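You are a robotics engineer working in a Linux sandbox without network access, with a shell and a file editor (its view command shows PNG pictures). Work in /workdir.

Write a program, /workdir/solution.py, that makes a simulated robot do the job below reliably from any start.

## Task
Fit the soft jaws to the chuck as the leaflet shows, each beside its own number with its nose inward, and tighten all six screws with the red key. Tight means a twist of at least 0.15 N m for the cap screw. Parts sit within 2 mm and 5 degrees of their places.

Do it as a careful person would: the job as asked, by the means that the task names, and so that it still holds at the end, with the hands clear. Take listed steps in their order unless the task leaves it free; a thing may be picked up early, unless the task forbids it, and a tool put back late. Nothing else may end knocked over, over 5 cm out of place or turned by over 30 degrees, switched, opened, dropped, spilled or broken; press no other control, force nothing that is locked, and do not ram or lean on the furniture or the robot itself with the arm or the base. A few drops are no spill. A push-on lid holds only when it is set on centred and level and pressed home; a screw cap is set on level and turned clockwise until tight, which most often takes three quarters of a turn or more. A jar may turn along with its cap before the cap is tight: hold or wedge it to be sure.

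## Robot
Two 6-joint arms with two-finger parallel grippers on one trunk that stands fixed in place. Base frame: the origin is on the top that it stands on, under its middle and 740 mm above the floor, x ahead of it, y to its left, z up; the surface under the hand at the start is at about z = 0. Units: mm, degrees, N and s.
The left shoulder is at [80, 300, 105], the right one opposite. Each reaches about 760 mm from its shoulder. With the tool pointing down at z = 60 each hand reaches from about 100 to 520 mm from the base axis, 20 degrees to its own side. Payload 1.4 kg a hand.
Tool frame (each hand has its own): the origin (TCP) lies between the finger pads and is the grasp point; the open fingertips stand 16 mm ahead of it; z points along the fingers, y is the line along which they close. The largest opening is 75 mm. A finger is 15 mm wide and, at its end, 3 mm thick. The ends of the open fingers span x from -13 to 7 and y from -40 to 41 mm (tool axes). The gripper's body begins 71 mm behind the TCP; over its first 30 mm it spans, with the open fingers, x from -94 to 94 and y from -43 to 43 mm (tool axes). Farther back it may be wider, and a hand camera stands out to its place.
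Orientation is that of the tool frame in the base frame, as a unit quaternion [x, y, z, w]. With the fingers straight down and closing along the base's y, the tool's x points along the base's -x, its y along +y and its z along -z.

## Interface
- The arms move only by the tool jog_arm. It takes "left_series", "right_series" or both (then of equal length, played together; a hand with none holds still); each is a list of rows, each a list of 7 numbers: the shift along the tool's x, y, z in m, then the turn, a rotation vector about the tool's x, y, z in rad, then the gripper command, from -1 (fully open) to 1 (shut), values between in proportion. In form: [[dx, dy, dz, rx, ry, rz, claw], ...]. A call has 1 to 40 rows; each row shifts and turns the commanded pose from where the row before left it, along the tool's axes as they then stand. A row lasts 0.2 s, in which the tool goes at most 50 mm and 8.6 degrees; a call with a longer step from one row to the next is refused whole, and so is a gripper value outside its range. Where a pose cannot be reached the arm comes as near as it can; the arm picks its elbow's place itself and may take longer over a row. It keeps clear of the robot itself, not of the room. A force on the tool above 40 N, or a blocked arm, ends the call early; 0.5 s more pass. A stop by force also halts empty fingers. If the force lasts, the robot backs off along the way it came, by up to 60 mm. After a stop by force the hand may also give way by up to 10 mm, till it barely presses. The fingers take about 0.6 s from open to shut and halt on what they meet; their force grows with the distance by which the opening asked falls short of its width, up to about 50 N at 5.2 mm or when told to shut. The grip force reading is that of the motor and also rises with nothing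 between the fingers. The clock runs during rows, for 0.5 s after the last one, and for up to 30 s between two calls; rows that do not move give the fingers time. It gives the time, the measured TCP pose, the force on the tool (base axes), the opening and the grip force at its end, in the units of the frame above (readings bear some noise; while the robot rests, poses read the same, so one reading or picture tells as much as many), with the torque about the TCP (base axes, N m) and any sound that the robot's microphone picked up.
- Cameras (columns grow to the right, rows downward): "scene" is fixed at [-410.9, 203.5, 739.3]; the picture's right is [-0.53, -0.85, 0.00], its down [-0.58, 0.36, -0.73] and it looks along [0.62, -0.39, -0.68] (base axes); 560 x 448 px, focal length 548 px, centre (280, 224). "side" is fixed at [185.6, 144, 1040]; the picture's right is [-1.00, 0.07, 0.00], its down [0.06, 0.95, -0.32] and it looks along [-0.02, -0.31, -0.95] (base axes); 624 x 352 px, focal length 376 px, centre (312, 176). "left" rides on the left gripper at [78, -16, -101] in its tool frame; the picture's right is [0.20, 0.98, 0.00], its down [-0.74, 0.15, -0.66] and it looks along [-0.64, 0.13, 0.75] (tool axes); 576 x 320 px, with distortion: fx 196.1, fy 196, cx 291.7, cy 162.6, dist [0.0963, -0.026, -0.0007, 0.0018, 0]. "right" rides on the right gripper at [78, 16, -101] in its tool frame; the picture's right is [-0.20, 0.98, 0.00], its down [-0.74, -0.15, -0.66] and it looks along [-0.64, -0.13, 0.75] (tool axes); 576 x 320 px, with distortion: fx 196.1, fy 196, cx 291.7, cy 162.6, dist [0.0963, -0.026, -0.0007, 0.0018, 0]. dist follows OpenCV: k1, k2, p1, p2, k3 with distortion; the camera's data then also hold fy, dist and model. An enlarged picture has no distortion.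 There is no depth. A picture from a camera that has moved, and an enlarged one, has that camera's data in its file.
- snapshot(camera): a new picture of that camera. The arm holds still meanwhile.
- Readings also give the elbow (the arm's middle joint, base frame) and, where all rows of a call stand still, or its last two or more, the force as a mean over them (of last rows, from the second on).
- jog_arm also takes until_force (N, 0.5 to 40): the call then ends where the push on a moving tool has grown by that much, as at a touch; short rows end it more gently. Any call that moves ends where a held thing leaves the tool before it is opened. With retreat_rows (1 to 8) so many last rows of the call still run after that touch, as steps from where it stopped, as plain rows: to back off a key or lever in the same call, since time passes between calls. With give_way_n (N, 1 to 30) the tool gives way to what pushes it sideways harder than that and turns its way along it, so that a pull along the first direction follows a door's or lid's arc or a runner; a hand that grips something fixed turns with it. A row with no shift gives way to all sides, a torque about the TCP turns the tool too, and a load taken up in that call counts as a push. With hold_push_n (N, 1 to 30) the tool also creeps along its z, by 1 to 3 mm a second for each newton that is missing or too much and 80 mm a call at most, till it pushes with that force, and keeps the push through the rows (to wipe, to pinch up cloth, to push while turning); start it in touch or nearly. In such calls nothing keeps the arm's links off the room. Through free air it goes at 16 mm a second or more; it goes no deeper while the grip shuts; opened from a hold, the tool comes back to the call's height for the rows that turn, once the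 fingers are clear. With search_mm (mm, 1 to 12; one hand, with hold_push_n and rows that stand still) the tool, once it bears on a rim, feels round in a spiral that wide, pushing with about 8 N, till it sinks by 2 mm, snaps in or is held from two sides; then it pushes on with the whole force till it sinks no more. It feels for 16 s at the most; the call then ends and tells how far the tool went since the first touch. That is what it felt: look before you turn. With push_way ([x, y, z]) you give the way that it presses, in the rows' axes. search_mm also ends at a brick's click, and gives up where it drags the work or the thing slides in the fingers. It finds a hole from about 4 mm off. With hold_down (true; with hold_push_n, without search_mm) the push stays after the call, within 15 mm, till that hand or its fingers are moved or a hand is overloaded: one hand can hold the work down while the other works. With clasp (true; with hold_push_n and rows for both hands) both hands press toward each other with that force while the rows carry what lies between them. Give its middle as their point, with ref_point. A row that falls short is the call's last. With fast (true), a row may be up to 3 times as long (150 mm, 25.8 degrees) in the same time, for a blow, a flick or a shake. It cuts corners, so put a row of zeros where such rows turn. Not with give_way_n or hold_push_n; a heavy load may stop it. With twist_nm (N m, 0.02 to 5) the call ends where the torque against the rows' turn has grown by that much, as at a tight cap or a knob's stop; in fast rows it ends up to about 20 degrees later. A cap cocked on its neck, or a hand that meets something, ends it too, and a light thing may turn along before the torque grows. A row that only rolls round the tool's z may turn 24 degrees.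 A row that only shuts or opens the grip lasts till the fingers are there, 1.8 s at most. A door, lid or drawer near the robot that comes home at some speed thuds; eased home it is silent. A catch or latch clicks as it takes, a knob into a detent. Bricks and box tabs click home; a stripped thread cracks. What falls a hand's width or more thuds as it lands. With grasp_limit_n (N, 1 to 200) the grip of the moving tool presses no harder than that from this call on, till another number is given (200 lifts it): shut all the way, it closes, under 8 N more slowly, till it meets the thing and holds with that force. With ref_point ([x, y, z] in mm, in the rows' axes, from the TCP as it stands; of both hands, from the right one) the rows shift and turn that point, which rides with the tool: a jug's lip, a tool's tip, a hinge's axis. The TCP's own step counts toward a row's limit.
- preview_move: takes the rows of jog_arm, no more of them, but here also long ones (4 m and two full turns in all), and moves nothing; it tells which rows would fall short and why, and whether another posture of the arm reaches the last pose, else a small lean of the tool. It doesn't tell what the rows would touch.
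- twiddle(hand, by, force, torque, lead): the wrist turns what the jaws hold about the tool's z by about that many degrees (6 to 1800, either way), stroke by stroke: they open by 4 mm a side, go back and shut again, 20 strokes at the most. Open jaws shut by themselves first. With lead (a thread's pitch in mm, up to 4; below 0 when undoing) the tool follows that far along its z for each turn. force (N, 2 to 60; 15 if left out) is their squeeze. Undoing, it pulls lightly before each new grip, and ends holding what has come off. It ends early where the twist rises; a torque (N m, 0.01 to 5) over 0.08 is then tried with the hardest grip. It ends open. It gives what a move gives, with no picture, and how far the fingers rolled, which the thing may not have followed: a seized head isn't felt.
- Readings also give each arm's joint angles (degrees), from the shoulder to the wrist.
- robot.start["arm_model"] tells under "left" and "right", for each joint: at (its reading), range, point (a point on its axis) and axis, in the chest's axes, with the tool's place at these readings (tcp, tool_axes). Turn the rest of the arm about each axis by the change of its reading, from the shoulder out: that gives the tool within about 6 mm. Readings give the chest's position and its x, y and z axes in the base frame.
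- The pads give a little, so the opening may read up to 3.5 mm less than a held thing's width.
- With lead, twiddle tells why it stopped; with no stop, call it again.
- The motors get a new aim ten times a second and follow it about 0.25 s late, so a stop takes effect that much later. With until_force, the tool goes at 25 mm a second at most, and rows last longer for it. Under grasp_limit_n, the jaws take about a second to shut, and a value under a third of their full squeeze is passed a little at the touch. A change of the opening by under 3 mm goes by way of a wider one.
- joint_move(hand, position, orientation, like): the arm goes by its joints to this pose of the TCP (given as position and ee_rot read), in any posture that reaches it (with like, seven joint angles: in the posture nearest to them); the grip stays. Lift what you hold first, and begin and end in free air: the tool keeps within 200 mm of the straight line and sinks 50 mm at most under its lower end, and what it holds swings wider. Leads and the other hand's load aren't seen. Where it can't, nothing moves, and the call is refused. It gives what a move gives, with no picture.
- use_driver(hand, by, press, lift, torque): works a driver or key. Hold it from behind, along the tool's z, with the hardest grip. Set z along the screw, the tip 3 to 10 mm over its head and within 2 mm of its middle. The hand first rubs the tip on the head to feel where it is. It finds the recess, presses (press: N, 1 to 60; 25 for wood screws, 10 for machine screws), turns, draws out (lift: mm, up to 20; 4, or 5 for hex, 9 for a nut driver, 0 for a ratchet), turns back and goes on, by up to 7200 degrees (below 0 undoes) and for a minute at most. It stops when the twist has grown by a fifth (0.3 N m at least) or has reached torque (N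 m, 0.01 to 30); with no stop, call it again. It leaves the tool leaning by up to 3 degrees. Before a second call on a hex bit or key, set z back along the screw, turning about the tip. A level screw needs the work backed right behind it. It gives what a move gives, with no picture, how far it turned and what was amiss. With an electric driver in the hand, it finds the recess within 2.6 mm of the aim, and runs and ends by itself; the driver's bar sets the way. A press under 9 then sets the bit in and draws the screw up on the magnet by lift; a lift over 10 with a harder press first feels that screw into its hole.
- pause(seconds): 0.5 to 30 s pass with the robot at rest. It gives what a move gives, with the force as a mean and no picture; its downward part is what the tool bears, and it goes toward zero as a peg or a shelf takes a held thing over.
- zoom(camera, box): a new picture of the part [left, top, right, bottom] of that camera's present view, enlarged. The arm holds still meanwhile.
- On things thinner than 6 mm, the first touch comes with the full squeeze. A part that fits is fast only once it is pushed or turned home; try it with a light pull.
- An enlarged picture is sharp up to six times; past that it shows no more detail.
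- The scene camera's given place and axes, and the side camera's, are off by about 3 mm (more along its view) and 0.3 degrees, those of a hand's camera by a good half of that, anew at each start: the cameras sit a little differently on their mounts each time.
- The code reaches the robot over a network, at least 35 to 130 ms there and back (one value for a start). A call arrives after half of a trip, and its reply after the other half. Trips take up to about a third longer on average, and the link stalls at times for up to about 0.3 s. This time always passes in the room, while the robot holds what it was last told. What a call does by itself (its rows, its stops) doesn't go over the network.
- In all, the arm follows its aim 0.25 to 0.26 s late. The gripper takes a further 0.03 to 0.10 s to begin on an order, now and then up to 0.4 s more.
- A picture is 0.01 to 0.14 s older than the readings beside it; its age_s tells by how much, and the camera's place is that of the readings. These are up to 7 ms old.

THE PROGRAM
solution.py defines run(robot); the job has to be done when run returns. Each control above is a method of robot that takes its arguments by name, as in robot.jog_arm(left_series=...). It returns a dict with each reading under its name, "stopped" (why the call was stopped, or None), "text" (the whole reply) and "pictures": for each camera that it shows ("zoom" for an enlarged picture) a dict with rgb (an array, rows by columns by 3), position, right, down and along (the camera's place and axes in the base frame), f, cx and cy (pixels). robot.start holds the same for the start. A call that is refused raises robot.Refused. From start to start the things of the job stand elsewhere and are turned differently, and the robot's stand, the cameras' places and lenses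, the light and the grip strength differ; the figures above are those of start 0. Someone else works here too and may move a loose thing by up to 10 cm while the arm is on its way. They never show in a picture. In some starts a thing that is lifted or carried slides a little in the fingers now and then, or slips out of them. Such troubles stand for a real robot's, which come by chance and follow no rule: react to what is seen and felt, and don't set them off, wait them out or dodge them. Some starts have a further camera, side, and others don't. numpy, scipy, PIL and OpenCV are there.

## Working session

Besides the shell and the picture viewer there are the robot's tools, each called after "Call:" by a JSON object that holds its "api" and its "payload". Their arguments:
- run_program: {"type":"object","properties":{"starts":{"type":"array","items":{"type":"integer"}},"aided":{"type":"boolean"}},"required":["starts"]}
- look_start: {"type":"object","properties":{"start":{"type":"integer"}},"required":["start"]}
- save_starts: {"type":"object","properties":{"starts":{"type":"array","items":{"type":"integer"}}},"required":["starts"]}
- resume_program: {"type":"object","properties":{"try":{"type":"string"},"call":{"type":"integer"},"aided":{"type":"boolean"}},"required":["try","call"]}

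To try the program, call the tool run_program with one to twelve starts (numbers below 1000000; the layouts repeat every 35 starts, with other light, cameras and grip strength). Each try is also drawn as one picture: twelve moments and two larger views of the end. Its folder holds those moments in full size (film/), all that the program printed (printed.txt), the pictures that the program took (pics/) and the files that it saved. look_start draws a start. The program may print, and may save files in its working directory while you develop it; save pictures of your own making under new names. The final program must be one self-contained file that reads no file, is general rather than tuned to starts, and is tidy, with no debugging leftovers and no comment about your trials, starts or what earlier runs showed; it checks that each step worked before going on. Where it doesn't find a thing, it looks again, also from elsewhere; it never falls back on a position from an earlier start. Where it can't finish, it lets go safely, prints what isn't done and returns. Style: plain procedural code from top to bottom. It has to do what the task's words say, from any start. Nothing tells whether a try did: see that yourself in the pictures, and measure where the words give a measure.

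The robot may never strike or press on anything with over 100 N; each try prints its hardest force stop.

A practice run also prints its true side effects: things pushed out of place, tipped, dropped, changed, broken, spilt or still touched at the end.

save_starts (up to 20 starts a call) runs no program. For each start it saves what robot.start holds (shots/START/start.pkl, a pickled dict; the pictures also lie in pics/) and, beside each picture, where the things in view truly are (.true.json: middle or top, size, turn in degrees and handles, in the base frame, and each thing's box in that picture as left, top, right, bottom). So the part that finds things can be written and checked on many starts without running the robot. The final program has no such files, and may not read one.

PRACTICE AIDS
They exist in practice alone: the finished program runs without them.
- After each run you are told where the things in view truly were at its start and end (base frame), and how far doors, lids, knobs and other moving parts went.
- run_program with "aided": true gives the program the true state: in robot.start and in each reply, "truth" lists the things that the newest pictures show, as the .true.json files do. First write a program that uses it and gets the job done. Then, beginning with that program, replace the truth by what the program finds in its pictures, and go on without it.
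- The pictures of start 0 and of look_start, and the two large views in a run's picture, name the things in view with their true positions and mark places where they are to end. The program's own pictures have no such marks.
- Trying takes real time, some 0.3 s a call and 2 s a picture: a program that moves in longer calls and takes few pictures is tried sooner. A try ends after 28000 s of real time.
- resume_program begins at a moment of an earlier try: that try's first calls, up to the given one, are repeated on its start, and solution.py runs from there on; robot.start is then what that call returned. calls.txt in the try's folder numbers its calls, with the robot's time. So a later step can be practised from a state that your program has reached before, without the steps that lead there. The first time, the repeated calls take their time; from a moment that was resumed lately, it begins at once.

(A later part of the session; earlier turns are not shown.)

```bash
cd /workdir; cat dev/m2.py dev/m3.py
```

```text
from m1 import *

# ---------------------------------------------------------------- fitting outlines to pictures
# An outline is an array with a row per edge point: place, tangent, outward direction, the colour
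# weights by which the inside exceeds the outside (zeros: any contrast), and the normal of its face.

DARK, LIGHT, ANY = (-.33, -.34, -.33), (.33, .34, .33), (0, 0, 0)
HUES = [(1, -.7, -.3), (.5, .5, -1), (-1, .2, .8)]


def edge_rows(places, tangents, outward, colour, face):
    places = np.atleast_2d(places)
    return np.hstack([np.broadcast_to(np.asarray(a, float), places.shape) for a in (places, tangents, outward, colour, face)])


def ring(middle, radius, colour, n=24, start=0, end=360, face=UP):
    a = (start + (end - start) * (np.arange(n) + .5) / n) * DEG
    out = np.c_[np.cos(a), np.sin(a), 0 * a]
    return edge_rows(np.array(middle) + radius * out, np.cross(UP, out), out, colour, face)


def segment(a, b, outward, colour, n=6, face=(0, 0, 0)):
    a, b = np.array(a, float), np.array(b, float)
    return edge_rows(a + (b - a) * (np.arange(n)[:, None] + 1) / (n + 1), unit(b - a), outward, colour, face)


def patch(middle, u, v, colour, n=6, sides=(0, 1, 2, 3)):
    """The border of a rectangle with half sides u and v; it faces along u x v."""
    middle, u, v = (np.array(a, float) for a in (middle, u, v))
    borders = [(u, v), (v, u), (-u, v), (-v, u)]
    return np.vstack([segment(middle + o - t, middle + o + t, unit(o), colour, n, unit(np.cross(u, v))) for o, t in [borders[k] for k in sides]])


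def barrel(eye, radius, low, high, colour, n=8):
    """The two silhouette lines of a cylinder about the z axis, seen from eye."""
    toward = np.arctan2(eye[1], eye[0]) / DEG
    half = np.arccos(min(1, radius / max(np.hypot(eye[0], eye[1]), 1e-6))) / DEG
    return np.vstack([segment(polar(radius, a, low), polar(radius, a, high), polar(1, a), colour, n) for a in (toward - half, toward + half)])


def pixels(picture, X):
    return picture.f * X[..., :2] / np.maximum(X[..., 2:], 10) + [picture.cx - .5, picture.cy - .5]


def project(picture, points):
    return pixels(picture, apply(inverse(picture.pose), points))


def rays(picture, u):
    u = np.asarray(u, float)
    d = np.concatenate([(u - [picture.cx - .5, picture.cy - .5]) / picture.f, np.ones(u.shape[:-1] + (1,))], -1)
    return unit(d @ picture.pose[:3, :3].T)


def at_height(picture, u, z):
    d, eye = rays(picture, u), picture.pose[:3, 3]
    return eye + d * (z - eye[2]) / np.minimum(d[..., 2:], -1e-3)


def sample(image, u):
    grid_u = u.reshape(u.shape[0], -1, 2).astype("f4")
    return cv2.remap(image, grid_u[..., 0], grid_u[..., 1], cv2.INTER_LINEAR, borderMode=cv2.BORDER_REPLICATE).reshape(*u.shape[:-1], -1)


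def in_sight(picture, X):
    """Which points of the camera's frame lie in the picture and are not behind the hand."""
    u = pixels(picture, X)
    h, w = picture.rgb.shape[:2]
    ok = (X[..., 2] > 20) & (u[..., 0] > 3) & (u[..., 0] < w - 4) & (u[..., 1] > 3) & (u[..., 1] < h - 4)
    ok[ok] = picture.hidden[u[ok][:, 1].astype(int), u[ok][:, 0].astype(int)] == 0
    return ok


def lay_outline(picture, T, outline):
    """The outline's points that the picture can show: rows, their numbers, pixels and outward normals."""
    C = inverse(picture.pose) @ T
    eye = inverse(C)[:3, 3]
    rows = outline(eye) if callable(outline) else outline
    X = apply(C, rows[:, :3])
    faced = (unit(eye - rows[:, :3]) * rows[:, 12:]).sum(1) >= .12 * np.abs(rows[:, 12:]).max(1)
    index = np.nonzero(faced & in_sight(picture, X))[0]
    rows, X = rows[index], X[index]
    u = pixels(picture, X)
    along, out = (pixels(picture, X + .05 * rows[:, k:k + 3] @ C[:3, :3].T) - u for k in (3, 6))
    normal = unit(along[:, ::-1] * [1, -1])
    return rows, index, u, normal * np.where((normal * out).sum(1) < 0, -1, 1)[:, None]


def contrast(change, colour, share):
    return np.where(np.abs(colour).sum(1)[:, None] > 0, np.einsum("nkc,nc->nk", change, colour), share * np.linalg.norm(change, axis=2))


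def blurred(picture, sigma):
    if sigma not in picture.blurs:
        picture.blurs[sigma] = cv2.GaussianBlur(picture.rgb.astype("f4"), (0, 0), sigma)
    return picture.blurs[sigma]


def find_edges(picture, u, normal, colour, reach):
    """Distance along each normal to the best edge within reach, and its strength."""
    s = np.arange(-int(reach * 2) - 3, int(reach * 2) + 4) / 2
    line, side = u[:, None] + s[None, :, None] * normal[:, None], 1.5 * (normal[:, ::-1] * [1, -1])[:, None]
    profile = sum(sample(blurred(picture, 1.), line + k * side) for k in (-1, 0, 1)) / 3
    g, s = contrast((profile[:, :-4] - profile[:, 4:]) / 2, colour, .58), s[2:-2]
    peak = (g[:, 1:-1] >= g[:, :-2]) & (g[:, 1:-1] > g[:, 2:])
    merit = np.sqrt(np.maximum(g[:, 1:-1], 0)) * (1 - .5 * (s[1:-1] / (reach + .5)) ** 2)
    k, i = np.argmax(np.where(peak, merit, -1), axis=1) + 1, np.arange(len(u))
    a, b, c, peak = g[i, k - 1], g[i, k], g[i, k + 1], peak[i, k - 1]
    return s[k] + peak * .25 * (a - c) / np.minimum(a - 2 * b + c, -1e-6), b * peak


def edge_slopes(picture, T, places, targets, normal):
    """Pixel misses of outline points, and how they change with a small move of the thing."""
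    C = inverse(picture.pose) @ T
    X = apply(C, places)
    g = (picture.f / X[:, 2:] * np.c_[normal, -(normal * X[:, :2]).sum(1) / X[:, 2]]) @ C[:3, :3]
    return ((targets - pixels(picture, X)) * normal).sum(1), np.c_[g, np.cross(places, g)]


def fit(pictures, prior, outline, spread, start=None, reaches=(9, 6, 4, 2.5, 2.5), weak=1.2):
    """The pose that lays the outline on the pictures' edges. spread: trust in the prior (mm, degrees)."""
    T = prior if start is None else start
    trust = np.diag(1 / np.r_[spread[:3], np.array(spread[3:]) * DEG] ** 2)
    for reach in reaches:
        found, shown = [], 0
        for picture in pictures:
            rows, index, u, normal = lay_outline(picture, T, outline)
            shown += len(rows)
            if len(rows):
                s, strength = find_edges(picture, u, normal, rows[:, 9:12], reach)
                k = strength > weak
                found.append((picture, rows[k, :3], (u + s[:, None] * normal)[k], normal[k], np.minimum(strength[k] / (4 * weak), 1), index[k]))
        if sum(len(f[1]) for f in found) < 6:
            return Bag(pose=T, share=0., count=0, shown=shown, doubt=np.full(6, 99.), found=[])
        for k in range(4):
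            H, b, misses = trust.copy(), -trust @ between(prior, T), []
            for picture, places, targets, normal, weight, _ in found:
                miss, J = edge_slopes(picture, T, places, targets, normal)
                weight = weight / (1 + (miss / (reach * (.4 if k else .8))) ** 2) ** 2
                H += J.T @ (J * weight[:, None])
                b += J.T @ (weight * miss)
                misses.append(miss)
            T = T @ nudge(np.linalg.solve(H, b))
    count = int((np.abs(np.concatenate(misses)) < 1.2).sum())
    return Bag(pose=T, share=count / shown, count=count, shown=shown, found=found, information=H,
               doubt=np.sqrt(np.diag(np.linalg.inv(H))) / [1, 1, 1, DEG, DEG, DEG])


def slide(picture, poses, outline, span, level=None):
    """Of these poses, each slid over the picture by up to span pixels, the best on its edges: (score, pose)."""
    sigma = max(1., round(span / 12))
    image = blurred(picture, sigma)
    slope = [cv2.Sobel(image, -1, 1 - k, k) * (sigma / 8) * (picture.hidden == 0)[..., None] for k in (0, 1)]
    for g in slope:
        g[[0, -1]] = g[:, [0, -1]] = 0
    steps = np.arange(-np.ceil(span / sigma), np.ceil(span / sigma) + 1) * sigma
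    shifts = np.c_[tuple(grid(steps, steps))]
    best, eye = (-1., poses[0]), picture.pose[:3, 3]
    open_view = Bag(**{**vars(picture), "hidden": np.zeros_like(picture.hidden)})
    for T in poses:
        rows, _, u, normal = lay_outline(open_view, T, outline)
        if len(rows) < 8:
            continue
        where = u[:, None] + shifts
        change = -sum(sample(slope[k], where) * normal[:, k, None, None] for k in (0, 1))
        score = np.tanh(contrast(change, rows[:, 9:12], .3) / 5).sum(0) / (len(rows) + 8)
        k = np.argmax(score)
        if score[k] > best[0]:
            middle = apply(T, rows[:, :3].mean(0))
            target = project(picture, middle) + shifts[k]
            moved = eye + rays(picture, target) * np.linalg.norm(middle - eye) if level is None else at_height(picture, target, middle[2])
            best = score[k], shifted(T, moved - middle)
    return best


def hand_shapes(gap):
    """Convex pieces of the hand, in the tool's frame."""
    finger = np.array([[6, 0, 17], [6, 3, 17], [-6, 0, 17], [-6, 3, 17], [7, 0, -50], [7, 23, -50], [-60, 0, -27], [-60, 16, -27], [-97, 0, -42], [-97, 23, -42], [-97, 23, -55], [-97, 0, -55]], float) + [0, gap / 2, 0]
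    wide = max(43, gap / 2 + 24)
    return [finger, finger * [1, -1, 1], np.c_[tuple(grid([-97, 8], [-wide, wide], [-76, -50]))]]


def cover(picture, points, margin=0, mask=None):
    """Mark the convex hull of these points as hidden."""
    mask = picture.hidden if mask is None else mask
    hull = cv2.convexHull(np.clip(project(picture, points), -8000, 8000).round().astype("i4"))
    cv2.fillConvexPoly(mask, hull, 1)
    if margin:
        cv2.polylines(mask, [hull], True, 1, 2 * int(margin) + 1)


def prepare(picture, mount=None):
    picture.blurs, picture.hidden = {}, np.zeros(picture.rgb.shape[:2], "u1")
    if mount is not None:
        for shape in hand_shapes(picture.gap):
            cover(picture, apply(picture.pose @ inverse(mount), shape), 2 + picture.f / 110)
    return picture


def drum(eye, radius, low, high, colour, n=8, ends=(1, 1), chamfer=0.):
    """The silhouette of a cylinder about the z axis, with its lower and upper end where asked."""
    toward = np.arctan2(eye[1], eye[0]) / DEG
    rows = [barrel(eye, radius, low, high, colour, n)]
    for z, wanted, near in ((low, ends[0], eye[2] > low), (high, ends[1], eye[2] < high)):
        if wanted:
            middle = toward + (0 if near else 180)
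            rows.append(ring((0, 0, z), radius - chamfer, colour, 10, middle - 75, middle + 75, (0, 0, 0)))
    return np.vstack(rows)


def unless_overlapped(rows, eye, inside):
    """Turn away the rows whose line of sight passes through another piece."""
    way = unit(rows[:, :3] - eye)
    crossed = inside(rows[:, None, :3] + np.arange(-45, 45, 1.5)[:, None] * way[:, None]).any(1)
    rows[crossed, 12:] = way[crossed]
    return rows


def in_drum(radius, low, high):
    return lambda P: (P[..., 0] ** 2 + P[..., 1] ** 2 < radius ** 2) & (P[..., 2] > low) & (P[..., 2] < high)


def rounded_box(eye, middle, half, radius, colour, counts):
    """The silhouette lines of a box with rounded edges."""
    core, rows = np.array(half, float) - radius, []
    for k in range(3):
        i, j, axis = (k + 1) % 3, (k + 2) % 3, np.eye(3)[k]
        for si, sj in zip(*grid((-1, 1), (-1, 1))):
            corner = np.zeros(3)
            corner[i], corner[j] = si * core[i], sj * core[j]
            view = (eye - middle - corner) * (1 - axis)
            out = unit(np.cross(axis, view))
            out *= np.sign(out[i] * si + out[j] * sj)
            lean = radius / np.linalg.norm(view)
            out = out * np.sqrt(1 - lean ** 2) + unit(view) * lean
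            on_rim = out[i] * si > -.02 and out[j] * sj > -.02
            place = middle + corner + radius * out
            rows.append(segment(place - axis * (core[k] + 1), place + axis * (core[k] + 1), out, colour, counts[k], (0, 0, 0) if on_rim else -unit(view)))
    return np.vstack(rows)
from m2 import *

# ---------------------------------------------------------------- the things of the job
# Each thing has an outline for the cameras and solids (frame, half sides, corner radius) for the planner.

CHUCK_TOP, SEAT, HOLE = 55.5, 6.5, 13.
SCREW, SHANK, KEY = 35., 27., 110.
RED = HUES[0]


def solid(middle, half, radius=0., R=np.eye(3)):
    return frame(middle, R), np.array(half, float), radius


def post(radius, low, high):
    return solid((0, 0, (low + high) / 2), (radius, radius, (high - low) / 2), radius)


def rod(a, b, radius):
    way = unit(b - a)
    side = unit(np.cross(way, [.3, .9, .1]))
    return solid((a + b) / 2, (radius, radius, np.linalg.norm(b - a) / 2 + radius / 2), radius, np.c_[side, np.cross(way, side), way])


def make_chuck(pose):
    rows, solids = [], [post(82.5, -CHUCK_TOP, 0), solid((0, 0, 3 - CHUCK_TOP), (95, 95, 3))]
    for k in range(3):
        rows += [patch(polar(62, 30 + 120 * k), (10, 0, 0), (0, 9, 0), HUES[k]), ring(polar(58, 78 + 120 * k), 7.5, DARK),
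                 ring((0, 0, -.8), 82.5, ANY, 14, 120 * k + 14, 120 * k + 106)]
        rows += [ring(polar(r, 120 * k, 8), 3.45, DARK, 10) for r in (42, 68)]
        solids.append(solid(polar(55, 120 * k, 4), (28, 13, 4), 0, spin(2, 120 * k * DEG)))
    return Bag(kind="chuck", pose=pose, outline=np.vstack(rows), solids=solids)


def seat_of(chuck, k):
    return chuck.pose @ flat(*polar(55, 120 * k, SEAT), 120 * k + 180)


def make_jaw(k, pose):
    """Its origin lies under the middle between the holes; x points to the nose."""
    rows = [ring((x, 0, 30), 8, ANY, 16) for x in (-HOLE, HOLE)]
    rows += [patch((0, 0, 30), (4.8, 0, 0), (0, 9.9, 0), HUES[k]), patch((3.4, 0, 30), (29.6, 0, 0), (0, 13.1, 0), ANY, 8, (1, 2, 3)),
             patch((-26.1, 0, 17.3), (0, -12, 0), (0, 0, 11.8), HUES[k]), segment((43, -5, 24.5), (43, 5, 24.5), (1, 0, 0), ANY, 3, UP)]
    for s in (-1, 1):
        rows += [patch((0, s * 13.1, 16.5), (-s * 9, 0, 0), (0, 0, 8.9), HUES[k], 5),
                 segment((-26, s * 13.1, .6), (25, s * 13.1, .6), -UP, ANY, 6, (0, s, 0)),
                 segment((-26.1, s * 13.1, 4), (-26.1, s * 13.1, 30), (-1, 0, 0), ANY, 5, (0, s, 0)),
                 segment((33, s * 13.1, 24.5), (43, s * 5, 24.5), (.6, s * .8, 0), ANY, 4, UP),
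                 segment((33, s * 13.1, 4), (43, s * 5, 4), -UP, ANY, 4, (.6, s * .8, 0))]
    return Bag(kind="jaw", number=k, pose=pose, outline=np.vstack(rows), solids=[solid((3.5, 0, 15), (29.5, 13, 15)), solid((34, 0, 14.5), (9, 9, 10.5), 5)])


def screw_outline(sunk, eye):
    """A screw with its tip at the origin, of which the lowest part may be out of sight."""
    shank = drum(eye, 4.05, sunk, SHANK, DARK, 14, (sunk == 0, 0))
    head = drum(eye, 6.6, SHANK, SCREW, DARK, 5, (1, 1), .15)
    return np.vstack([unless_overlapped(shank, eye, in_drum(7, SHANK - .5, SCREW)), unless_overlapped(head, eye, in_drum(4.5, 0, SHANK - 1))])


def make_screw(pose, sunk=0.):
    return Bag(kind="screw", pose=pose, outline=partial(screw_outline, sunk), solids=[post(4, 0, SHANK), post(6.5, SHANK, SCREW)])


def key_outline(sunk, eye):
    """The key with its tip at the origin and its handle along x."""
    middle, half = np.array([0, 0, KEY - 9.7]), np.array([40, 8.8, 9.7])

    def in_handle(P):
        return (np.abs(P - middle) < half).all(-1)
    return np.vstack([unless_overlapped(rounded_box(eye, middle, half, 4.8, RED, (14, 4, 4)), eye, in_drum(7.5, 79.5, 90)),
                      unless_overlapped(drum(eye, 7, 79.5, 92, RED, 5, (1, 0), .3), eye, in_handle),
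                      unless_overlapped(barrel(eye, 3.3, sunk, 79, ANY, 24), eye, lambda P: in_handle(P) | in_drum(7.5, 79.5, 92)(P))])


def make_key(pose, sunk=0.):
    return Bag(kind="key", pose=pose, outline=partial(key_outline, sunk), solids=[post(3.5, 0, 80), post(7, 80, 92), solid((0, 0, KEY - 10), (40, 9, 10))])


def make_leaflet(pose, berth):
    """A folded card that stands like a roof; its ridge runs along x."""
    return Bag(kind="leaflet", pose=pose, berth=berth, solids=[solid((0, s * 38, 130), (218, 10, 143), 0, spin(0, s * 20 * DEG)) for s in (-1, 1)])


def corners(thing, pose=None):
    """Points whose hull holds the thing."""
    points = []
    for T, half, radius in thing.solids:
        a, z = grid(np.arange(22.5, 360, 45) * DEG, (-half[2], half[2]))
        out = np.c_[np.cos(a), np.sin(a)]
        points.append(apply(T, np.c_[np.sign(out) * (half[:2] - radius) + 1.08 * radius * out, z]))
    return apply(thing.pose if pose is None else pose, np.vstack(points))


def middle_of(thing):
    points = corners(thing, np.eye(4))
    return apply(thing.pose, (points.min(0) + points.max(0)) / 2)


def cover_thing(picture, thing, margin=2.):
    for part in thing.solids:
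        cover(picture, corners(Bag(pose=thing.pose, solids=[part])), margin * picture.f / 150)


def view(arm, points, pad=8, hide=()):
    """An enlarged picture of these points, with the hand, its load and the given things masked."""
    picture = prepare(look(arm, points, pad), arm.mount)
    for thing in hide:
        cover_thing(picture, thing)
    return picture


def outline_points(thing):
    return apply(thing.pose, thing.outline[:, :3]) if thing.kind == "chuck" else corners(thing)


# ---------------------------------------------------------------- calibration
# The joints read a few degrees off. Sightings of one fixed thing from many sides tell by how much.

def note_sighting(arm, picture, found):
    seen = inverse(picture.pose) @ found.pose
    tool = inverse(arm.mount @ seen)
    lever = np.block([[tool[:3, :3], np.cross(tool[:3, 3], tool[:3, :3].T).T], [np.zeros((3, 3)), tool[:3, :3]]])
    scatter = 2 * np.linalg.inv(found.information) + lever @ np.diag([.4 ** 2] * 3 + [(.15 * DEG) ** 2] * 3) @ lever.T
    arm.samples.append((picture.q, seen, np.linalg.inv(np.linalg.cholesky(scatter))))


def calibrate(arm, thing, height):
    q, seen, whiten = (np.array(a) for a in zip(*arm.samples))
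    x, y = thing.pose[:2, 3]
    guess = flat(x, y, height, yaw_of(thing.pose))
    spread = np.array([.3, 1, 1.5, 3, 3, 3, .01, .3, .3, .7, .7, .01, 2, 2, 2, .3, .3, .3, 50, 50, ZSPREAD[0], 20])

    def misses(v):
        arm.bias, arm.sag = v[:6] * DEG, v[6:12] * DEG
        arm.mount = arm.stated_mount @ nudge(np.r_[v[12:15], v[15:18] * DEG])
        thing.pose = guess @ flat(*v[18:])
        D = inverse(true_pose(arm, q) @ arm.mount @ seen) @ thing.pose
        e = np.einsum("nij,nj->ni", whiten, np.c_[D[:, :3, 3], turn_of(D[:, :3, :3])])
        size = np.linalg.norm(e, axis=1, keepdims=True)
        return np.r_[(e * robust[0] / np.sqrt(1 + robust[1] * size ** 2 / 36)).ravel(), v / spread]
    v = np.zeros(len(spread))
    for robust in ((1, 0), (1, 1)):
        v = least_squares(misses, v, x_scale=spread, max_nfev=20).x
    return np.sqrt(np.mean(misses(v)[:6 * len(q)] ** 2))


ZSPREAD = [5.]
```

```bash
cd /workdir; cat dev/m4.py dev/m5.py
```

```text
from m3 import *

# ---------------------------------------------------------------- keeping clear


class Trouble(Exception):
    """A step that can't be done from here."""


def hand_beads(arm, gap):
    """Balls (x, y, z, radius) that fill the hand, in the tool's frame."""
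    beads = []
    for z, back in ((15.5, -6), (11, -12), (6, -18), (0, -25), (-8, -35), (-17, -47), (-27, -60), (-38, -92)):
        r = 1.5 + (15.5 - z) * .16
        beads += [(x, s * (gap / 2 + r), z, r) for s in (-1, 1) for x in np.linspace(back + r, 6.5 - r, 3 + (back < -20) + (back < -50))]
    wide = max(43, gap / 2 + 24) - 15
    beads += [(x, y, -61, 17) for x, y in zip(*grid(np.linspace(-82, -7, 4), np.linspace(-wide, wide, 4)))]
    beads += [(-44, 0, z, 36) for z in (-100, -135, -170)]
    eye = arm.stated_mount[:3, 3]
    return np.array(beads + [(*(eye + [7, 0, -4]), 24), (45, eye[1], -112, 16), (12, eye[1] / 2, -112, 18)])


def thing_beads(thing, pose):
    beads = []
    for T, half, _ in thing.solids:
        axis, r = np.argmax(half), np.sort(half)[1]
        along = np.linspace(r - half[axis], half[axis] - r, int(half[axis] / max(r, 5)) + 2)
        beads.append(np.c_[apply(pose @ T, along[:, None] * np.eye(3)[axis]), np.full(len(along), r)])
    return np.vstack(beads)


def distance(points, things):
    """From each point to the nearest of these things, up to 100 mm."""
    flat_points = points.reshape(-1, 3)
    nearest = np.full(len(flat_points), 100.)
    for thing in things:
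        hull = corners(thing)
        near = np.nonzero(((flat_points > hull.min(0) - 100) & (flat_points < hull.max(0) + 100)).all(1))[0]
        for T, half, radius in thing.solids:
            p = np.abs(apply(inverse(thing.pose @ T), flat_points[near])) - half
            a, b = p[:, 0] + radius, p[:, 1] + radius
            side = np.hypot(np.maximum(a, 0), np.maximum(b, 0)) + np.minimum(np.maximum(a, b), 0) - radius
            d = np.hypot(np.maximum(side, 0), np.maximum(p[:, 2], 0)) + np.minimum(np.maximum(side, p[:, 2]), 0)
            nearest[near] = np.minimum(nearest[near], d - getattr(thing, "berth", 0))
    return nearest.reshape(points.shape[:-1])


def arm_beads(arm, q):
    """Balls along the links behind the hand, in the room."""
    T, shoulder, elbow, hinge, wrist, _ = forward(arm, q + arm.bias, True)
    places = [wrist, hinge] + [hinge + (elbow - hinge) * k / 4 for k in range(1, 5)] + [(elbow + shoulder) / 2]
    return np.stack(places, -2), np.array([42, 45, 40, 40, 40, 48, 45])


def arm_as_thing(arm):
    T, shoulder, elbow, hinge, wrist, _ = forward(arm, arm.q + arm.bias, True)
    hand = (T @ frame((0, 0, -90)), np.array([100., 65, 108]), 0.)
    return Bag(kind="arm", pose=np.eye(4), berth=25, solids=[rod(np.r_[arm.base, 0], shoulder, 50), rod(shoulder, elbow, 45), rod(elbow, hinge, 45), rod(hinge, wrist, 45), hand])


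def make_mast():
    """The post that stands between the arms."""
    foot = np.array([-15., 0, 0])
    return Bag(kind="mast", pose=np.eye(4), berth=10, solids=[solid(foot + [0, 0, 35], (55, 55, 35), 55), rod(foot + [0, 0, 60], foot + [-110, 0, 480], 35)])


def clearance(arm, q, gap=None, skip=(), load=True, floor=0.):
    """Room in mm between the arm at each of these joint readings and everything known."""
    q = np.atleast_2d(q)
    beads = hand_beads(arm, arm.gap if gap is None else gap)
    if arm.held and load:
        beads = np.vstack([beads, thing_beads(arm.held, arm.grip)])
    links, radii = arm_beads(arm, q)
    points = np.concatenate([apply(true_pose(arm, q), beads[:, :3]), links], 1)
    things = [t for t in arm.things if t is not arm.held and not any(t is s for s in skip)] + [arm_as_thing(arm.other)]
    own = np.hypot(np.linalg.norm(points[..., :2] - arm.base, axis=-1), np.maximum(points[..., 2] - arm.height, 0)) - 60
    own[:, len(beads):] = 200
    return (np.minimum(np.minimum(distance(points, things), points[..., 2] - floor), own) - np.r_[beads[:, 3], radii]).min(1)


def rate(arm, poses, gap=None, skip=(), load=True, floor=0.):
    """For each pose, the degrees to the joints' limits and the room around the arm (-99: out of reach)."""
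    q = joints_for(arm, poses)
    spare = np.where(np.linalg.norm((true_pose(arm, q) - poses)[:, :3, 3], axis=1) < 1, room(q), -99)
    free = np.full(len(q), -99.)
    if (spare > 0).any():
        free[spare > 0] = clearance(arm, q[spare > 0], gap, skip, load, floor)
    return spare, free


def span(a, b):
    return np.abs((a - b) * [2.5, 2.5, 2, 1.2, 1, .8]).max(-1) / DEG


def way_is_free(arm, a, b, margin, ends):
    """Near its ends a way need not be roomier than they are."""
    n = int(span(a, b) / 4) + 2
    s = np.linspace(0, 1, n + 1)[1:-1]
    need = np.minimum(margin, np.minimum(ends[0] - 2 + .2 * s * span(a, b), ends[1] - 2 + .2 * (1 - s) * span(a, b)))
    return (clearance(arm, a + s[:, None] * (b - a), floor=arm.floor) >= need).all()


def route(arm, goal, margin=22):
    """Joint aims that lead from here to the goal without touching anything."""
    ends = np.array([arm.q, goal])
    free = clearance(arm, ends, floor=arm.floor)
    if way_is_free(arm, arm.q, goal, margin, free):
        return [goal]
    rng = np.random.default_rng(0)
    T = true_pose(arm, ends)
    raised = np.concatenate([frame(rng.normal(0, 12, (40, 3)) + rng.uniform(15, 130, (40, 1)) * UP) @ t for t in T])
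    mixed = ends[0] + rng.uniform(-.1, 1.1, (220, 1)) * (ends[1] - ends[0]) + rng.normal(0, [15, 20, 20, 25, 15, 20], (220, 6)) * DEG
    nodes = np.clip(np.vstack([joints_for(arm, raised), mixed - [0, 15 * DEG, 0, 0, 0, 0]]), LOW + DEG, HIGH - DEG)
    nodes = nodes[clearance(arm, nodes, floor=arm.floor) > margin + 3]
    nodes = nodes[np.argsort(span(nodes, ends[0]) + span(nodes, ends[1]))][:110]
    outward, inward = [], []
    for node in nodes:
        leaves, arrives = (way_is_free(arm, ends[k], node, margin, (free[k], 99)) for k in (0, 1))
        if leaves and arrives:
            return [node, goal]
        for a, b in [(node, b) for b in inward[:6] if leaves] + [(a, node) for a in outward[:6] if arrives]:
            if way_is_free(arm, a, b, margin, (99, 99)):
                return [a, b, goal]
        outward, inward = outward + [node] * int(leaves), inward + [node] * int(arrives)
    if margin > 8:
        return route(arm, goal, margin / 2)
    raise Trouble("no free way for the " + arm.hand + " arm")


# ---------------------------------------------------------------- moving


def eased(start, aims, pace):
    """The way through these aims in steps of about pace degrees that begin and end gently."""
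    path = np.array([start] + list(aims))
    along = np.r_[0, np.cumsum(span(path[1:], path[:-1]) + 1e-6)]
    n = int(along[-1] / pace) + 3
    steps = np.minimum(np.minimum(np.arange(1, n + 1), np.arange(n, 0, -1)) / 2.5, 1)
    at = np.union1d(np.cumsum(steps) / steps.sum() * along[-1] * (1 - 1e-9), along[1:-1])
    return np.stack([np.interp(at, along, path[:, j]) for j in range(6)], 1)


def travel(arm, T):
    goal = np.clip(joints_for(arm, T), LOW, HIGH)
    for _ in range(3):
        stop = play(arm, eased(arm.aim, route(arm, goal), 9 if arm.held else 12))
        if not stop:
            return
        print("travel stopped:", stop)
    raise Trouble("the " + arm.hand + " arm is blocked: " + stop)


def line(arm, A, B, step):
    """Joint readings along the straight way from A to B, about step mm or degrees apart."""
    v = between(A, B)
    n = int(np.ceil(max(np.linalg.norm(v[:3]), np.linalg.norm(v[3:]) / DEG, 1e-3) / step))
    return joints_for(arm, np.array([A @ nudge(v * k / n) for k in range(1, n + 1)]))


def with_lead(arm, path):
    """Aims that run ahead of the path by as much as the joints' friction holds them back."""
    aims, way, last = [], arm.way, arm.aim - arm.way * SLACK - arm.trim
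    for q in path:
        way, last = np.clip(way + (q - last) / (.5 * SLACK), -1, 1), q
        aims.append(np.clip(q + arm.trim + way * SLACK, LOW - DEG, HIGH + DEG))
    return aims, way


def aimed_pose(arm):
    return true_pose(arm, arm.aim - arm.way * SLACK - arm.trim)


def follow(arm, path, **options):
    aims, way = with_lead(arm, path)
    stop = play(arm, aims, **options)
    arm.way = 0 * way if stop else way
    return stop


def glide(arm, T, step=8., **options):
    return follow(arm, line(arm, aimed_pose(arm), T, step), **options)


def settle(arm, T, point=(0, 0, 0), within=.8, tries=5):
    """Shake the joints free of their friction until this point of the tool rests where T puts it."""
    goal = joints_for(arm, T)
    for k in range(tries):
        play(arm, [goal + arm.trim + a * SLACK for a in (1.8, -1.6, 1.3, -1.1, .9, -.7, 0)])
        arm.way = np.zeros(6)
        miss = apply(true_pose(arm), point) - apply(T, point)
        if np.linalg.norm(miss * [1, 1, .4]) < within:
            break
        arm.trim = arm.trim + (goal - arm.q) * (.7 if k == 0 else .4)
    return miss


def set_gap(arm, gap, **options):
    arm.claw = float(np.clip(1 - gap / 37.5, -1, 1))
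    return play(arm, [arm.aim] * 2, **options)
from m4 import *

# ---------------------------------------------------------------- looking round


def wide_view(arm):
    return prepare(look(arm, box=[0, 0, *arm.size]), arm.mount)


def peaks(picture, colour, sigma, least, most=12):
    """Pixels of small patches that stand out in this colour, strongest first."""
    plane = picture.rgb.astype("f4") @ np.array(colour, "f4")
    blob = cv2.GaussianBlur(plane, (0, 0), sigma) - cv2.GaussianBlur(plane, (0, 0), 3 * sigma)
    blob[picture.hidden > 0] = 0
    width = 2 * int(2.5 * sigma) + 1
    v, u = np.nonzero((blob >= cv2.dilate(blob, np.ones((width, width)))) & (blob > least))
    order = np.argsort(-blob[v, u])[:most]
    return np.c_[u, v][order].astype(float)


def spot_chuck(picture):
    """The best place for the chuck that pairs of coloured labels suggest: (score, pose)."""
    chuck, best = make_chuck(np.eye(4)), (0., None)
    labels = [polar(62, 30 + 120 * k) for k in range(3)]
    spots = [at_height(picture, peaks(picture, HUES[k], 2.5, 14, 8), CHUCK_TOP) for k in range(3)]
    for k in range(3):
        known = labels[(k + 1) % 3] - labels[k]
        for a in spots[k]:
            for b in spots[(k + 1) % 3]:
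                if abs(np.linalg.norm(b - a) / np.linalg.norm(known) - 1) < .25 and np.linalg.norm(a - picture.pose[:3, 3]) < 520:
                    yaw = (np.arctan2(*(b - a)[1::-1]) - np.arctan2(*known[1::-1])) / DEG
                    T = flat(*(a + b) / 2, yaw) @ frame(-labels[k] - known / 2)
                    found = fit([picture], T, chuck.outline, (20, 20, 20, 4, 4, 6), reaches=(6, 4, 2.5, 2))
                    if found.count > best[0]:
                        best = found.count, found.pose
    return best


def table_map(pictures, middle, half, step, z=0.):
    """The pictures laid on a level plane: their colours (NaN where unseen) and the plane's points."""
    axis = np.arange(-half, half + 1, step)
    points = np.stack([*np.meshgrid(middle[0] + axis, middle[1] + axis), np.full((len(axis),) * 2, z)], -1)
    layers = []
    for picture in pictures:
        X = apply(inverse(picture.pose), points)
        layers.append(np.where(in_sight(picture, X)[..., None], sample(blurred(picture, 1.), pixels(picture, X)), np.nan))
    return np.array(layers), points


def spot_leaflet(pictures, chuck):
    """The card's foot is a long straight border between the table and white paper behind it."""
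    layers, points = table_map(pictures, chuck.pose[:2, 3], 480, 4.)
    white, n = layers.min(-1), len(points)
    seen = np.isfinite(white)
    white = (np.nansum(white, 0) / np.maximum(seen.sum(0), 1)).astype("f4")
    planes = np.dstack([white, seen.any(0).astype("f4")])
    best = (0., None)
    for yaw in range(0, 360, 2):
        M = cv2.getRotationMatrix2D(((n - 1) / 2,) * 2, yaw, 1)
        turned = cv2.warpAffine(planes, M, (n, n))

        def mean(width, dx, dy):
            box = np.roll(cv2.blur(turned, (width, 4)), (-dy, -dx), (0, 1))
            return box[..., 0] / np.maximum(box[..., 1], .01), box[..., 1]
        (paper, a), (table, b) = mean(105, 0, 3), mean(105, 0, -2)
        score = (paper - table) * np.minimum(np.minimum(a, b) / .7, 1)
        for side in (-1, 1):
            (inner, a), (outer, b) = mean(5, side * 49, 3), mean(5, side * 57, 3)
            score += .2 * (inner - outer) * np.minimum(a, b)
        score[:n // 2 + 20] = score[n // 2 + 70:] = 0
        v, u = np.unravel_index(np.argmax(score), score.shape)
        if score[v, u] > best[0]:
            best = score[v, u], flat(*chuck.pose[:2, 3], 0, yaw) @ frame((4 * (u - (n - 1) / 2), 4 * (v - (n - 1) / 2) + 96, 0))
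    return best


def park(arm, heading):
    here = true_pose(arm)
    bearing = np.arctan2(*(here[:2, 3] - arm.base)[::-1]) / DEG
    radius = np.linalg.norm(here[:2, 3] - arm.base)
    base = np.r_[arm.base, 0]
    stations = [(radius - 15, bearing, max(here[2, 3], 150), 10), (170, bearing, 185, 10), (170, heading, 185, 10)]
    play(arm, eased(arm.aim, [np.clip(joints_for(arm, frame(base + polar(r, a, z), facing(a, tilt))), LOW, HIGH) for r, a, z, tilt in stations], 12))


def lookout(arm, heading, radius=200., z=205., tilt=14.):
    return frame(np.r_[arm.base, 0] + polar(radius, heading, z), facing(heading, tilt))


def bearing_of(arm, point):
    return np.arctan2(*(np.asarray(point)[:2] - arm.base)[::-1]) / DEG


def locate(picture, thing, poses, reach, spread, level=True):
    """Search for the thing within reach (mm) of these poses, then fit it. spread as for fit."""
    scale = picture.f / np.linalg.norm(poses[0][:3, 3] - picture.pose[:3, 3])
    score, T = slide(picture, poses, thing.outline, reach * scale, level or None)
    coarse = max(4., reach * scale / 6)
    found = fit([picture], T, thing.outline, spread, reaches=(coarse, (coarse + 3) / 2, 3, 2.5, 2.5))
    found.score = score
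    return found


def viewpoints(arm, point, spot, yaws, tilts, leans, margin):
    """Free poses from which the point lies at that spot of the tool's frame, with their joint readings."""
    yaw, tilt, lean = grid(bearing_of(arm, point) + np.array(yaws), tilts, leans)
    R = facing(yaw, tilt, lean)
    poses = frame(point - R @ np.array(spot, float), R)
    spare, free = rate(arm, poses, floor=arm.floor)
    poses = poses[(spare > 3) & (free > margin)]
    return poses, joints_for(arm, poses)


def spread_out(arm, poses, q, count):
    """That many of the poses, as unlike as can be, in an order that keeps the way short."""
    chosen = [np.argmin(span(q, arm.q))]
    while len(chosen) < min(count, len(q)):
        chosen.append(np.argmax(np.min([np.linalg.norm((q - q[k]) * [1, 1.5, 1.5, 1, 1.2, .7], axis=1) for k in chosen], 0)))
    here, order = arm.q, []
    while chosen:
        order.append(chosen.pop(np.argmin(span(q[chosen], here))))
        here = q[order[-1]]
    return poses[order]


def sight(arm, thing, reach, hide=()):
    """Look at a thing that stands about where it is thought to be. Returns the picture and the fit."""
    picture = view(arm, outline_points(thing), 4 + reach, hide)
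    return picture, locate(picture, thing, [thing.pose], reach, (reach, reach, reach, 4, 4, 5), False)


def calibrate_on(arm, thing, height, spot, count):
    point = apply(thing.pose, (0, 0, 0 if thing.kind == "chuck" else 20))
    poses, q = viewpoints(arm, point, spot, range(-105, 106, 15), (-10, 0, 10, 20, 30, 40, 50), (-25, -12, 0, 12, 25), 12)
    if len(poses) == 0:
        raise Trouble("no place to look at the " + thing.kind + " from")
    for T in spread_out(arm, poses, q, count):
        travel(arm, T)
        picture, found = sight(arm, thing, 14)
        print("cal", round(found.share, 2), found.count, between(thing.pose, found.pose)[:3], arm.q / DEG)
        if found.share > .55 and found.count > 70:
            note_sighting(arm, picture, found)
            misfit = calibrate(arm, thing, height)
    print("calibrated", misfit, arm.bias / DEG, arm.sag / DEG, between(arm.stated_mount, arm.mount) / [1, 1, 1, DEG, DEG, DEG], thing.pose[:3, 3], yaw_of(thing.pose))


def find_chuck(arm):
    """Sweep the table with the hand's camera; find the chuck and the leaflet, and calibrate on the chuck."""
    pictures, chuck = [], None
    for heading in (-45, -15, 10, 35, 60, 85):
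        play(arm, eased(arm.aim, [joints_for(arm, lookout(arm, heading, 180, 195, 8))], 12))
        pictures.append(wide_view(arm))
        count, T = spot_chuck(pictures[-1])
        if count > 130:
            chuck = make_chuck(T)
            picture, found = sight(arm, chuck, 5)
            note_sighting(arm, picture, found)
    if chuck is None:
        raise Trouble("the chuck isn't found")
    calibrate(arm, chuck, CHUCK_TOP)
    leaflet = make_leaflet(np.eye(4), 25)
    arm.things += [chuck, leaflet]
    for berth in (25, 8):
        for picture in pictures:
            picture.pose = true_pose(arm, picture.q) @ arm.mount
        leaflet.pose, leaflet.berth = spot_leaflet(pictures, chuck)[1], berth
        print("leaflet", leaflet.pose[:2, 3], yaw_of(leaflet.pose))
        if berth == 25:
            calibrate_on(arm, chuck, CHUCK_TOP, (25, 0, 105), 9)
    return chuck
```

```bash
cd /workdir; cat dev/m6.py dev/rec.py dev/dbg.py; cat runs/018*/solution.py
```

```text
from m5 import *

# ---------------------------------------------------------------- picking up


def is_taken(arm, point, within, kinds):
    return any(t.kind in kinds and np.linalg.norm((middle_of(t) - point)[:2]) < within for t in arm.things)


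def behind(picture, points, things):
    """Which of these points are hidden by the things."""
    eye = picture.pose[:3, 3]
    return distance(points[:, None] + np.linspace(0, 1, 60)[:, None] * (eye - points[:, None]), things).min(1) < 0


def of_kind(arm, *kinds):
    return [t for t in arm.things if t.kind in kinds]


def hue_number(colour):
    """Which of the three label colours this is most like."""
    tint = colour - colour.mean(-1, keepdims=True)
    return np.argmax(tint @ unit(np.array([[1, -.42, -.58], [.55, .4, -.95], [-1, .1, .9]])).T, -1)


def spot_jaw(arm, picture, k):
    """Enlarge each patch of this jaw's colour until one proves to be the jaw."""
    spots = peaks(picture, HUES[k], 2., 9, 14)
    points = at_height(picture, spots[hue_number(blurred(picture, 1.)[spots[:, 1].astype(int), spots[:, 0].astype(int)]) == k], 22)
    points = points[(np.linalg.norm(points - picture.pose[:3, 3], axis=1) < 560) & ~behind(picture, points, of_kind(arm, "chuck", "leaflet", "block", "key", "holder"))]
    for point in points[:4]:
        close = view(arm, point + np.c_[tuple(grid((-55, 55), (-55, 55), (0,)))], 2)
        jaw = make_jaw(k, np.eye(4))
        found = locate(close, jaw, [flat(*point[:2], 0, yaw) for yaw in range(0, 360, 12)], 26, (20, 20, 15, 3, 3, 10))
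        print("jaw?", k, point, round(found.score, 2), round(found.share, 2), found.count, found.pose[:3, 3], round(yaw_of(found.pose)))
        label = sample(blurred(close, 1.), project(close, apply(found.pose, np.c_[tuple(grid((-3, 3), (-8, 8), (30,)))]))[None])
        if found.share > .62 and found.count > 45 and hue_number(label[0].mean(0)) == k:
            jaw.pose = found.pose
            return jaw


def held_pose(arm):
    return true_pose(arm) @ arm.grip


def check_grip(arm, reach=5., spread=(3, 3, 3, 3, 5, 3)):
    """Measure how the thing lies in the hand."""
    thing = arm.held
    thing.pose = held_pose(arm)
    picture = view(arm, corners(thing), 8)
    found = locate(picture, thing, [thing.pose], reach, spread, False)
    print("in hand", round(found.share, 2), found.count, between(thing.pose, found.pose) / [1, 1, 1, DEG, DEG, DEG], found.doubt, "gap", arm.gap)
    if found.share > .55:
        arm.grip = inverse(true_pose(arm)) @ found.pose
    return found


def jaw_grips():
    """Poses of a jaw in the tool's frame: held by its sides, nose out or in, the hand tilted or not."""
    yaw, tilt = grid((0, 180), (0, 8, -8, 16, -16, 24, 32, 40))
    return inverse(frame((4, 0, 24), facing(yaw, tilt))), tilt


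def rate_stack(arm, poses, heights, gap, skip):
    """The least joint room and clearance over these heights above the poses."""
    ratings = np.array([rate(arm, shifted(poses, h * UP), gap, skip, False) for h in heights])
    return ratings[:, 0].min(0), ratings[:, 1].min(0)


def merit(spare, free, enough=(12, 10)):
    return np.where((spare > 1.5) & (free > 1), np.minimum(spare / enough[0], 1) + np.minimum(free / enough[1], 1), -9)


def upright(pose):
    """The same axis, without any turn about it."""
    axis = pose[:3, 2]
    return frame(pose[:3, 3], turn(unit(np.cross(UP, axis)) * np.arccos(np.clip(axis[2], -1, 1))))


def head_holds(arm, pose, yaws, tilts):
    """Tool poses that have a screw's head between the fingertips."""
    yaw, tilt = grid(bearing_of(arm, pose[:3, 3]) + np.array(yaws), tilts)
    R = facing(yaw, tilt)
    return upright(pose) @ frame([0, 0, 31.5] - R @ [0, 0, 11], R), yaw, tilt
"""Development helpers: call counting, checkpoints."""
import pickle, numpy as np, time
np.set_printoptions(precision=2,suppress=True,linewidth=200)
class Counted:
    def __init__(s,robot,n=0): s.r=robot; s.n=n; s.start=robot.start; s.Refused=robot.Refused
    def __getattr__(s,name):
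        f=getattr(s.r,name)
        def g(**k):
            out=f(**k); s.n+=1; s.last=out
            if out.get('sound') or 'sound' in out['text'] or 'heard' in out['text']: print('  [call %d] SOUND'%s.n,[l for l in out['text'].split('\n') if 'sound' in l or 'heard' in l])
            return out
        return g
def save(name,robot,arms,**state):
    for a in arms: a.robot=None; a.reading={k:v for k,v in a.reading.items() if k!='pictures'}
    pickle.dump((robot.n,arms,state),open(name+'.pkl','wb')); print('CHECKPOINT',name,'call',robot.n)
    for a in arms: a.robot=robot
def load(path,robot):
    n,arms,state=pickle.load(open(path,'rb')); r=Counted(robot,n)
    for a in arms: a.robot=r
    return r,arms,state
import m1,m3,m5,copy,atexit
LOG=[]
_fit=m3.fit
def record(tag,pic,thing,pose,**more):
    p=copy.copy(pic); p.blurs={}; LOG.append(dict(tag=tag,pic=p,outline=thing.outline,pose=pose.copy(),**more))
def dump(): pickle.dump(LOG,open('log.pkl','wb'))
_locate=m5.locate
def locate(picture,thing,poses,*a,**k):
    f=_locate(picture,thing,poses,*a,**k); record(thing.kind,picture,thing,f.pose,prior=poses[0].copy(),share=f.share); return f
import sys
for n,m in list(sys.modules.items()):
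    if n[0]=='m' and n[1:].isdigit() and hasattr(m,'locate'): m.locate=locate
import sys; sys.path.insert(0,'/workdir/tmp')
from m2 import *
from mont import mont
import pickle
np.set_printoptions(precision=2,suppress=True,linewidth=200)
def draw(pic,items=(),s=1,text='',hid=True,gamma=1):
    im=cv2.resize(pic.rgb[...,::-1],None,fx=s,fy=s,interpolation=cv2.INTER_CUBIC)
    if gamma!=1: im=(255*(im/255.)**gamma).astype('u1')
    if hid:
        cs,_=cv2.findContours(cv2.resize(pic.hidden,None,fx=s,fy=s,interpolation=cv2.INTER_NEAREST),cv2.RETR_LIST,cv2.CHAIN_APPROX_SIMPLE); cv2.drawContours(im,cs,-1,(255,0,255),1)
    for k,(T,M) in enumerate(items):
        for a in lay_outline(pic,T,M)[2]: cv2.circle(im,(int(((a[0]+.5)*s-.5)*16),int(((a[1]+.5)*s-.5)*16)),12,[(0,255,0),(0,255,255),(255,255,0),(0,128,255)][k%4],-1,cv2.LINE_AA,4)
    if text: cv2.putText(im,text,(4,16),0,0.5,(0,255,255),1)
    return im
def bundle(views,maker,par,free,rounds=4,reaches=(5,2.5,2.5),spread=(20,)*6,weak=1.2):
    par=dict(par)
    def get(p,v,pic):
        M=maker(**p,**(v[2] if len(v)>2 else {})); return M(inverse(inverse(pic.pose)@v[1])[:3,3]) if callable(M) else M
    priors=[v[1].copy() for v in views]
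    for rd in range(rounds):
        H=np.eye(len(free))*1; b=np.zeros(len(free)); gg=[]
        for v,pr in zip(views,priors):
            f=fit(v[0],pr,maker(**par,**(v[2] if len(v)>2 else {})),spread,start=v[1],reaches=reaches,weak=weak); T=v[1]=f.pose; gg.append(f.share)
            if not f.found: continue
            Js=[];Jp=[];R=[];Wt=[]
            for pic,P,q,n,w,idx in f.found:
                M=get(par,v,pic); Ms=[get({**par,k:par[k]+.01},v,pic) for k in free]
                r,J=edge_slopes(pic,T,M[idx,:3],q,n)
                Jp.append(J); Js.append(np.array([((m[idx,:3]-M[idx,:3])*J[:,:3]).sum(1)/.01 for m in Ms]).T); R.append(r); Wt.append(w/(1+(r/1.5)**2)**2)
            Js,Jp,R,Wt=np.vstack(Js),np.vstack(Jp),np.concatenate(R),np.concatenate(Wt)
            tr=np.diag(1/np.r_[spread[:3],np.array(spread[3:])*DEG]**2)
            A=np.linalg.inv(Jp.T@(Jp*Wt[:,None])+tr); B=Js.T@(Jp*Wt[:,None])
            H+=Js.T@(Js*Wt[:,None])-B@A@B.T; b+=Js.T@(Wt*R)-B@A@(Jp.T@(Wt*R)-tr@between(pr,T))
        for k,x in zip(free,np.linalg.solve(H,b)): par[k]+=x
    print('share',np.array(gg),{k:round(float(par[k]),2) for k in free})
    print('sd',np.sqrt(np.diag(np.linalg.inv(H))).round(2))
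    return par
import sys,pickle,time; sys.path.insert(0,'/workdir/dev')
from m6 import *
from rec import *
D6=np.array([1,1,1,DEG,DEG,DEG])
def run(robot):
    robot,(A,L),S=load('/workdir/runs/016_start5/key.pkl',robot); chuck=S['chuck']; jaws=S['jaws']; screws=S['screws']; key=S['key']
    top=apply(jaws[0].pose,(13,0,36.5)); b=bearing_of(A,top)
    A.grip=A.grip@frame((0,0,100))@frame(R=spin(1,2.5*DEG))@frame((0,0,-100))@frame((1.5,0,0))
    x=np.zeros(4); P=np.diag([1.,1,4,1]); rng=np.random.default_rng(0)
    def Hm(y): return np.c_[np.eye(2),-spin(2,(b+y)*DEG)[:2,:2]]
    def K(y,z,d=(0,0)): return flat(*top+np.r_[Hm(y)@x+d,z],b+y)@inverse(A.grip)
    def now(): H=held_pose(A); return H[:3,3]-top,wrap(yaw_of(H)-b)
    def st(tag=''): p,y=now(); print(tag,p-np.r_[Hm(y)@x,0],round(y,1),A.reading['right_ft_force'],A.reading['right_moment'])
    def learn():
        nonlocal x,P
        p,y=now(); H=Hm(y); P=P+np.eye(4)*.02; G=P@H.T@np.linalg.inv(H@P@H.T+np.eye(2)*.3); x=x+G@(p[:2]-H@x); P=P-G@H@P
    def truth():
        r=robot.zoom(camera='scene',box=[295,175,388,250])
        return [(t['centre'],t['yaw'],t['tilt']) for t in r['truth'] if t['name'][:3] in('cap','t-h') and abs(t['centre'][0]-415)+abs(t['centre'][1]+221)<20]
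    def go(poses,**o): return follow(A,joints_for(A,np.array(poses)),**o)
    glide(A,K(62,4)); level=-6; t0=time.time()
    for n in range(32):
        d=np.zeros(2) if n<8 else polar((0,1,1.5,2,2.5,3)[n%6],rng.uniform(0,360))[:2]
        go([K(62,level+z,d) for z in (6,4,2,0,-2,-4,-5)]); st('%d down %s'%(n,d))
        go([K(y,level-5,d) for y in (59,56,53,50,47)]); st('  turned')
        if now()[0][2]>level+2:
            go([K(y,level-5,d) for y in range(44,-20,-3)]); st('  more')
            if now()[0][2]>level+2:
                go([K(-20,level+7,d),K(-20,level+8)]+[K(y,level+8) for y in range(-14,63,7)]); print('  MISS'); continue
        elif not d.any(): learn()
        stop=go([K(y,level-4) for y in np.arange(now()[1]-4,-59,-4)]+[K(-58,level-4)],twist_nm=.25); st('  end'); 
        if stop: print(stop); print(truth()); break
        learn(); level=now()[0][2]; print('  x',x,truth())
        go([K(-57,level+z) for z in (0,4,8,10)]+[K(y,level+10) for y in range(-50,63,7)])
    print('real',time.time()-t0)
    save('tight',robot,[A,L],x=x,level=level,**S)
    if stop:
        y0=now()[1]; level=now()[0][2]
        for dy in (0,1,2,3,4,5,6): go([K(y0-dy,level-4)]*3); st('push %d'%dy)
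        print(truth())
```

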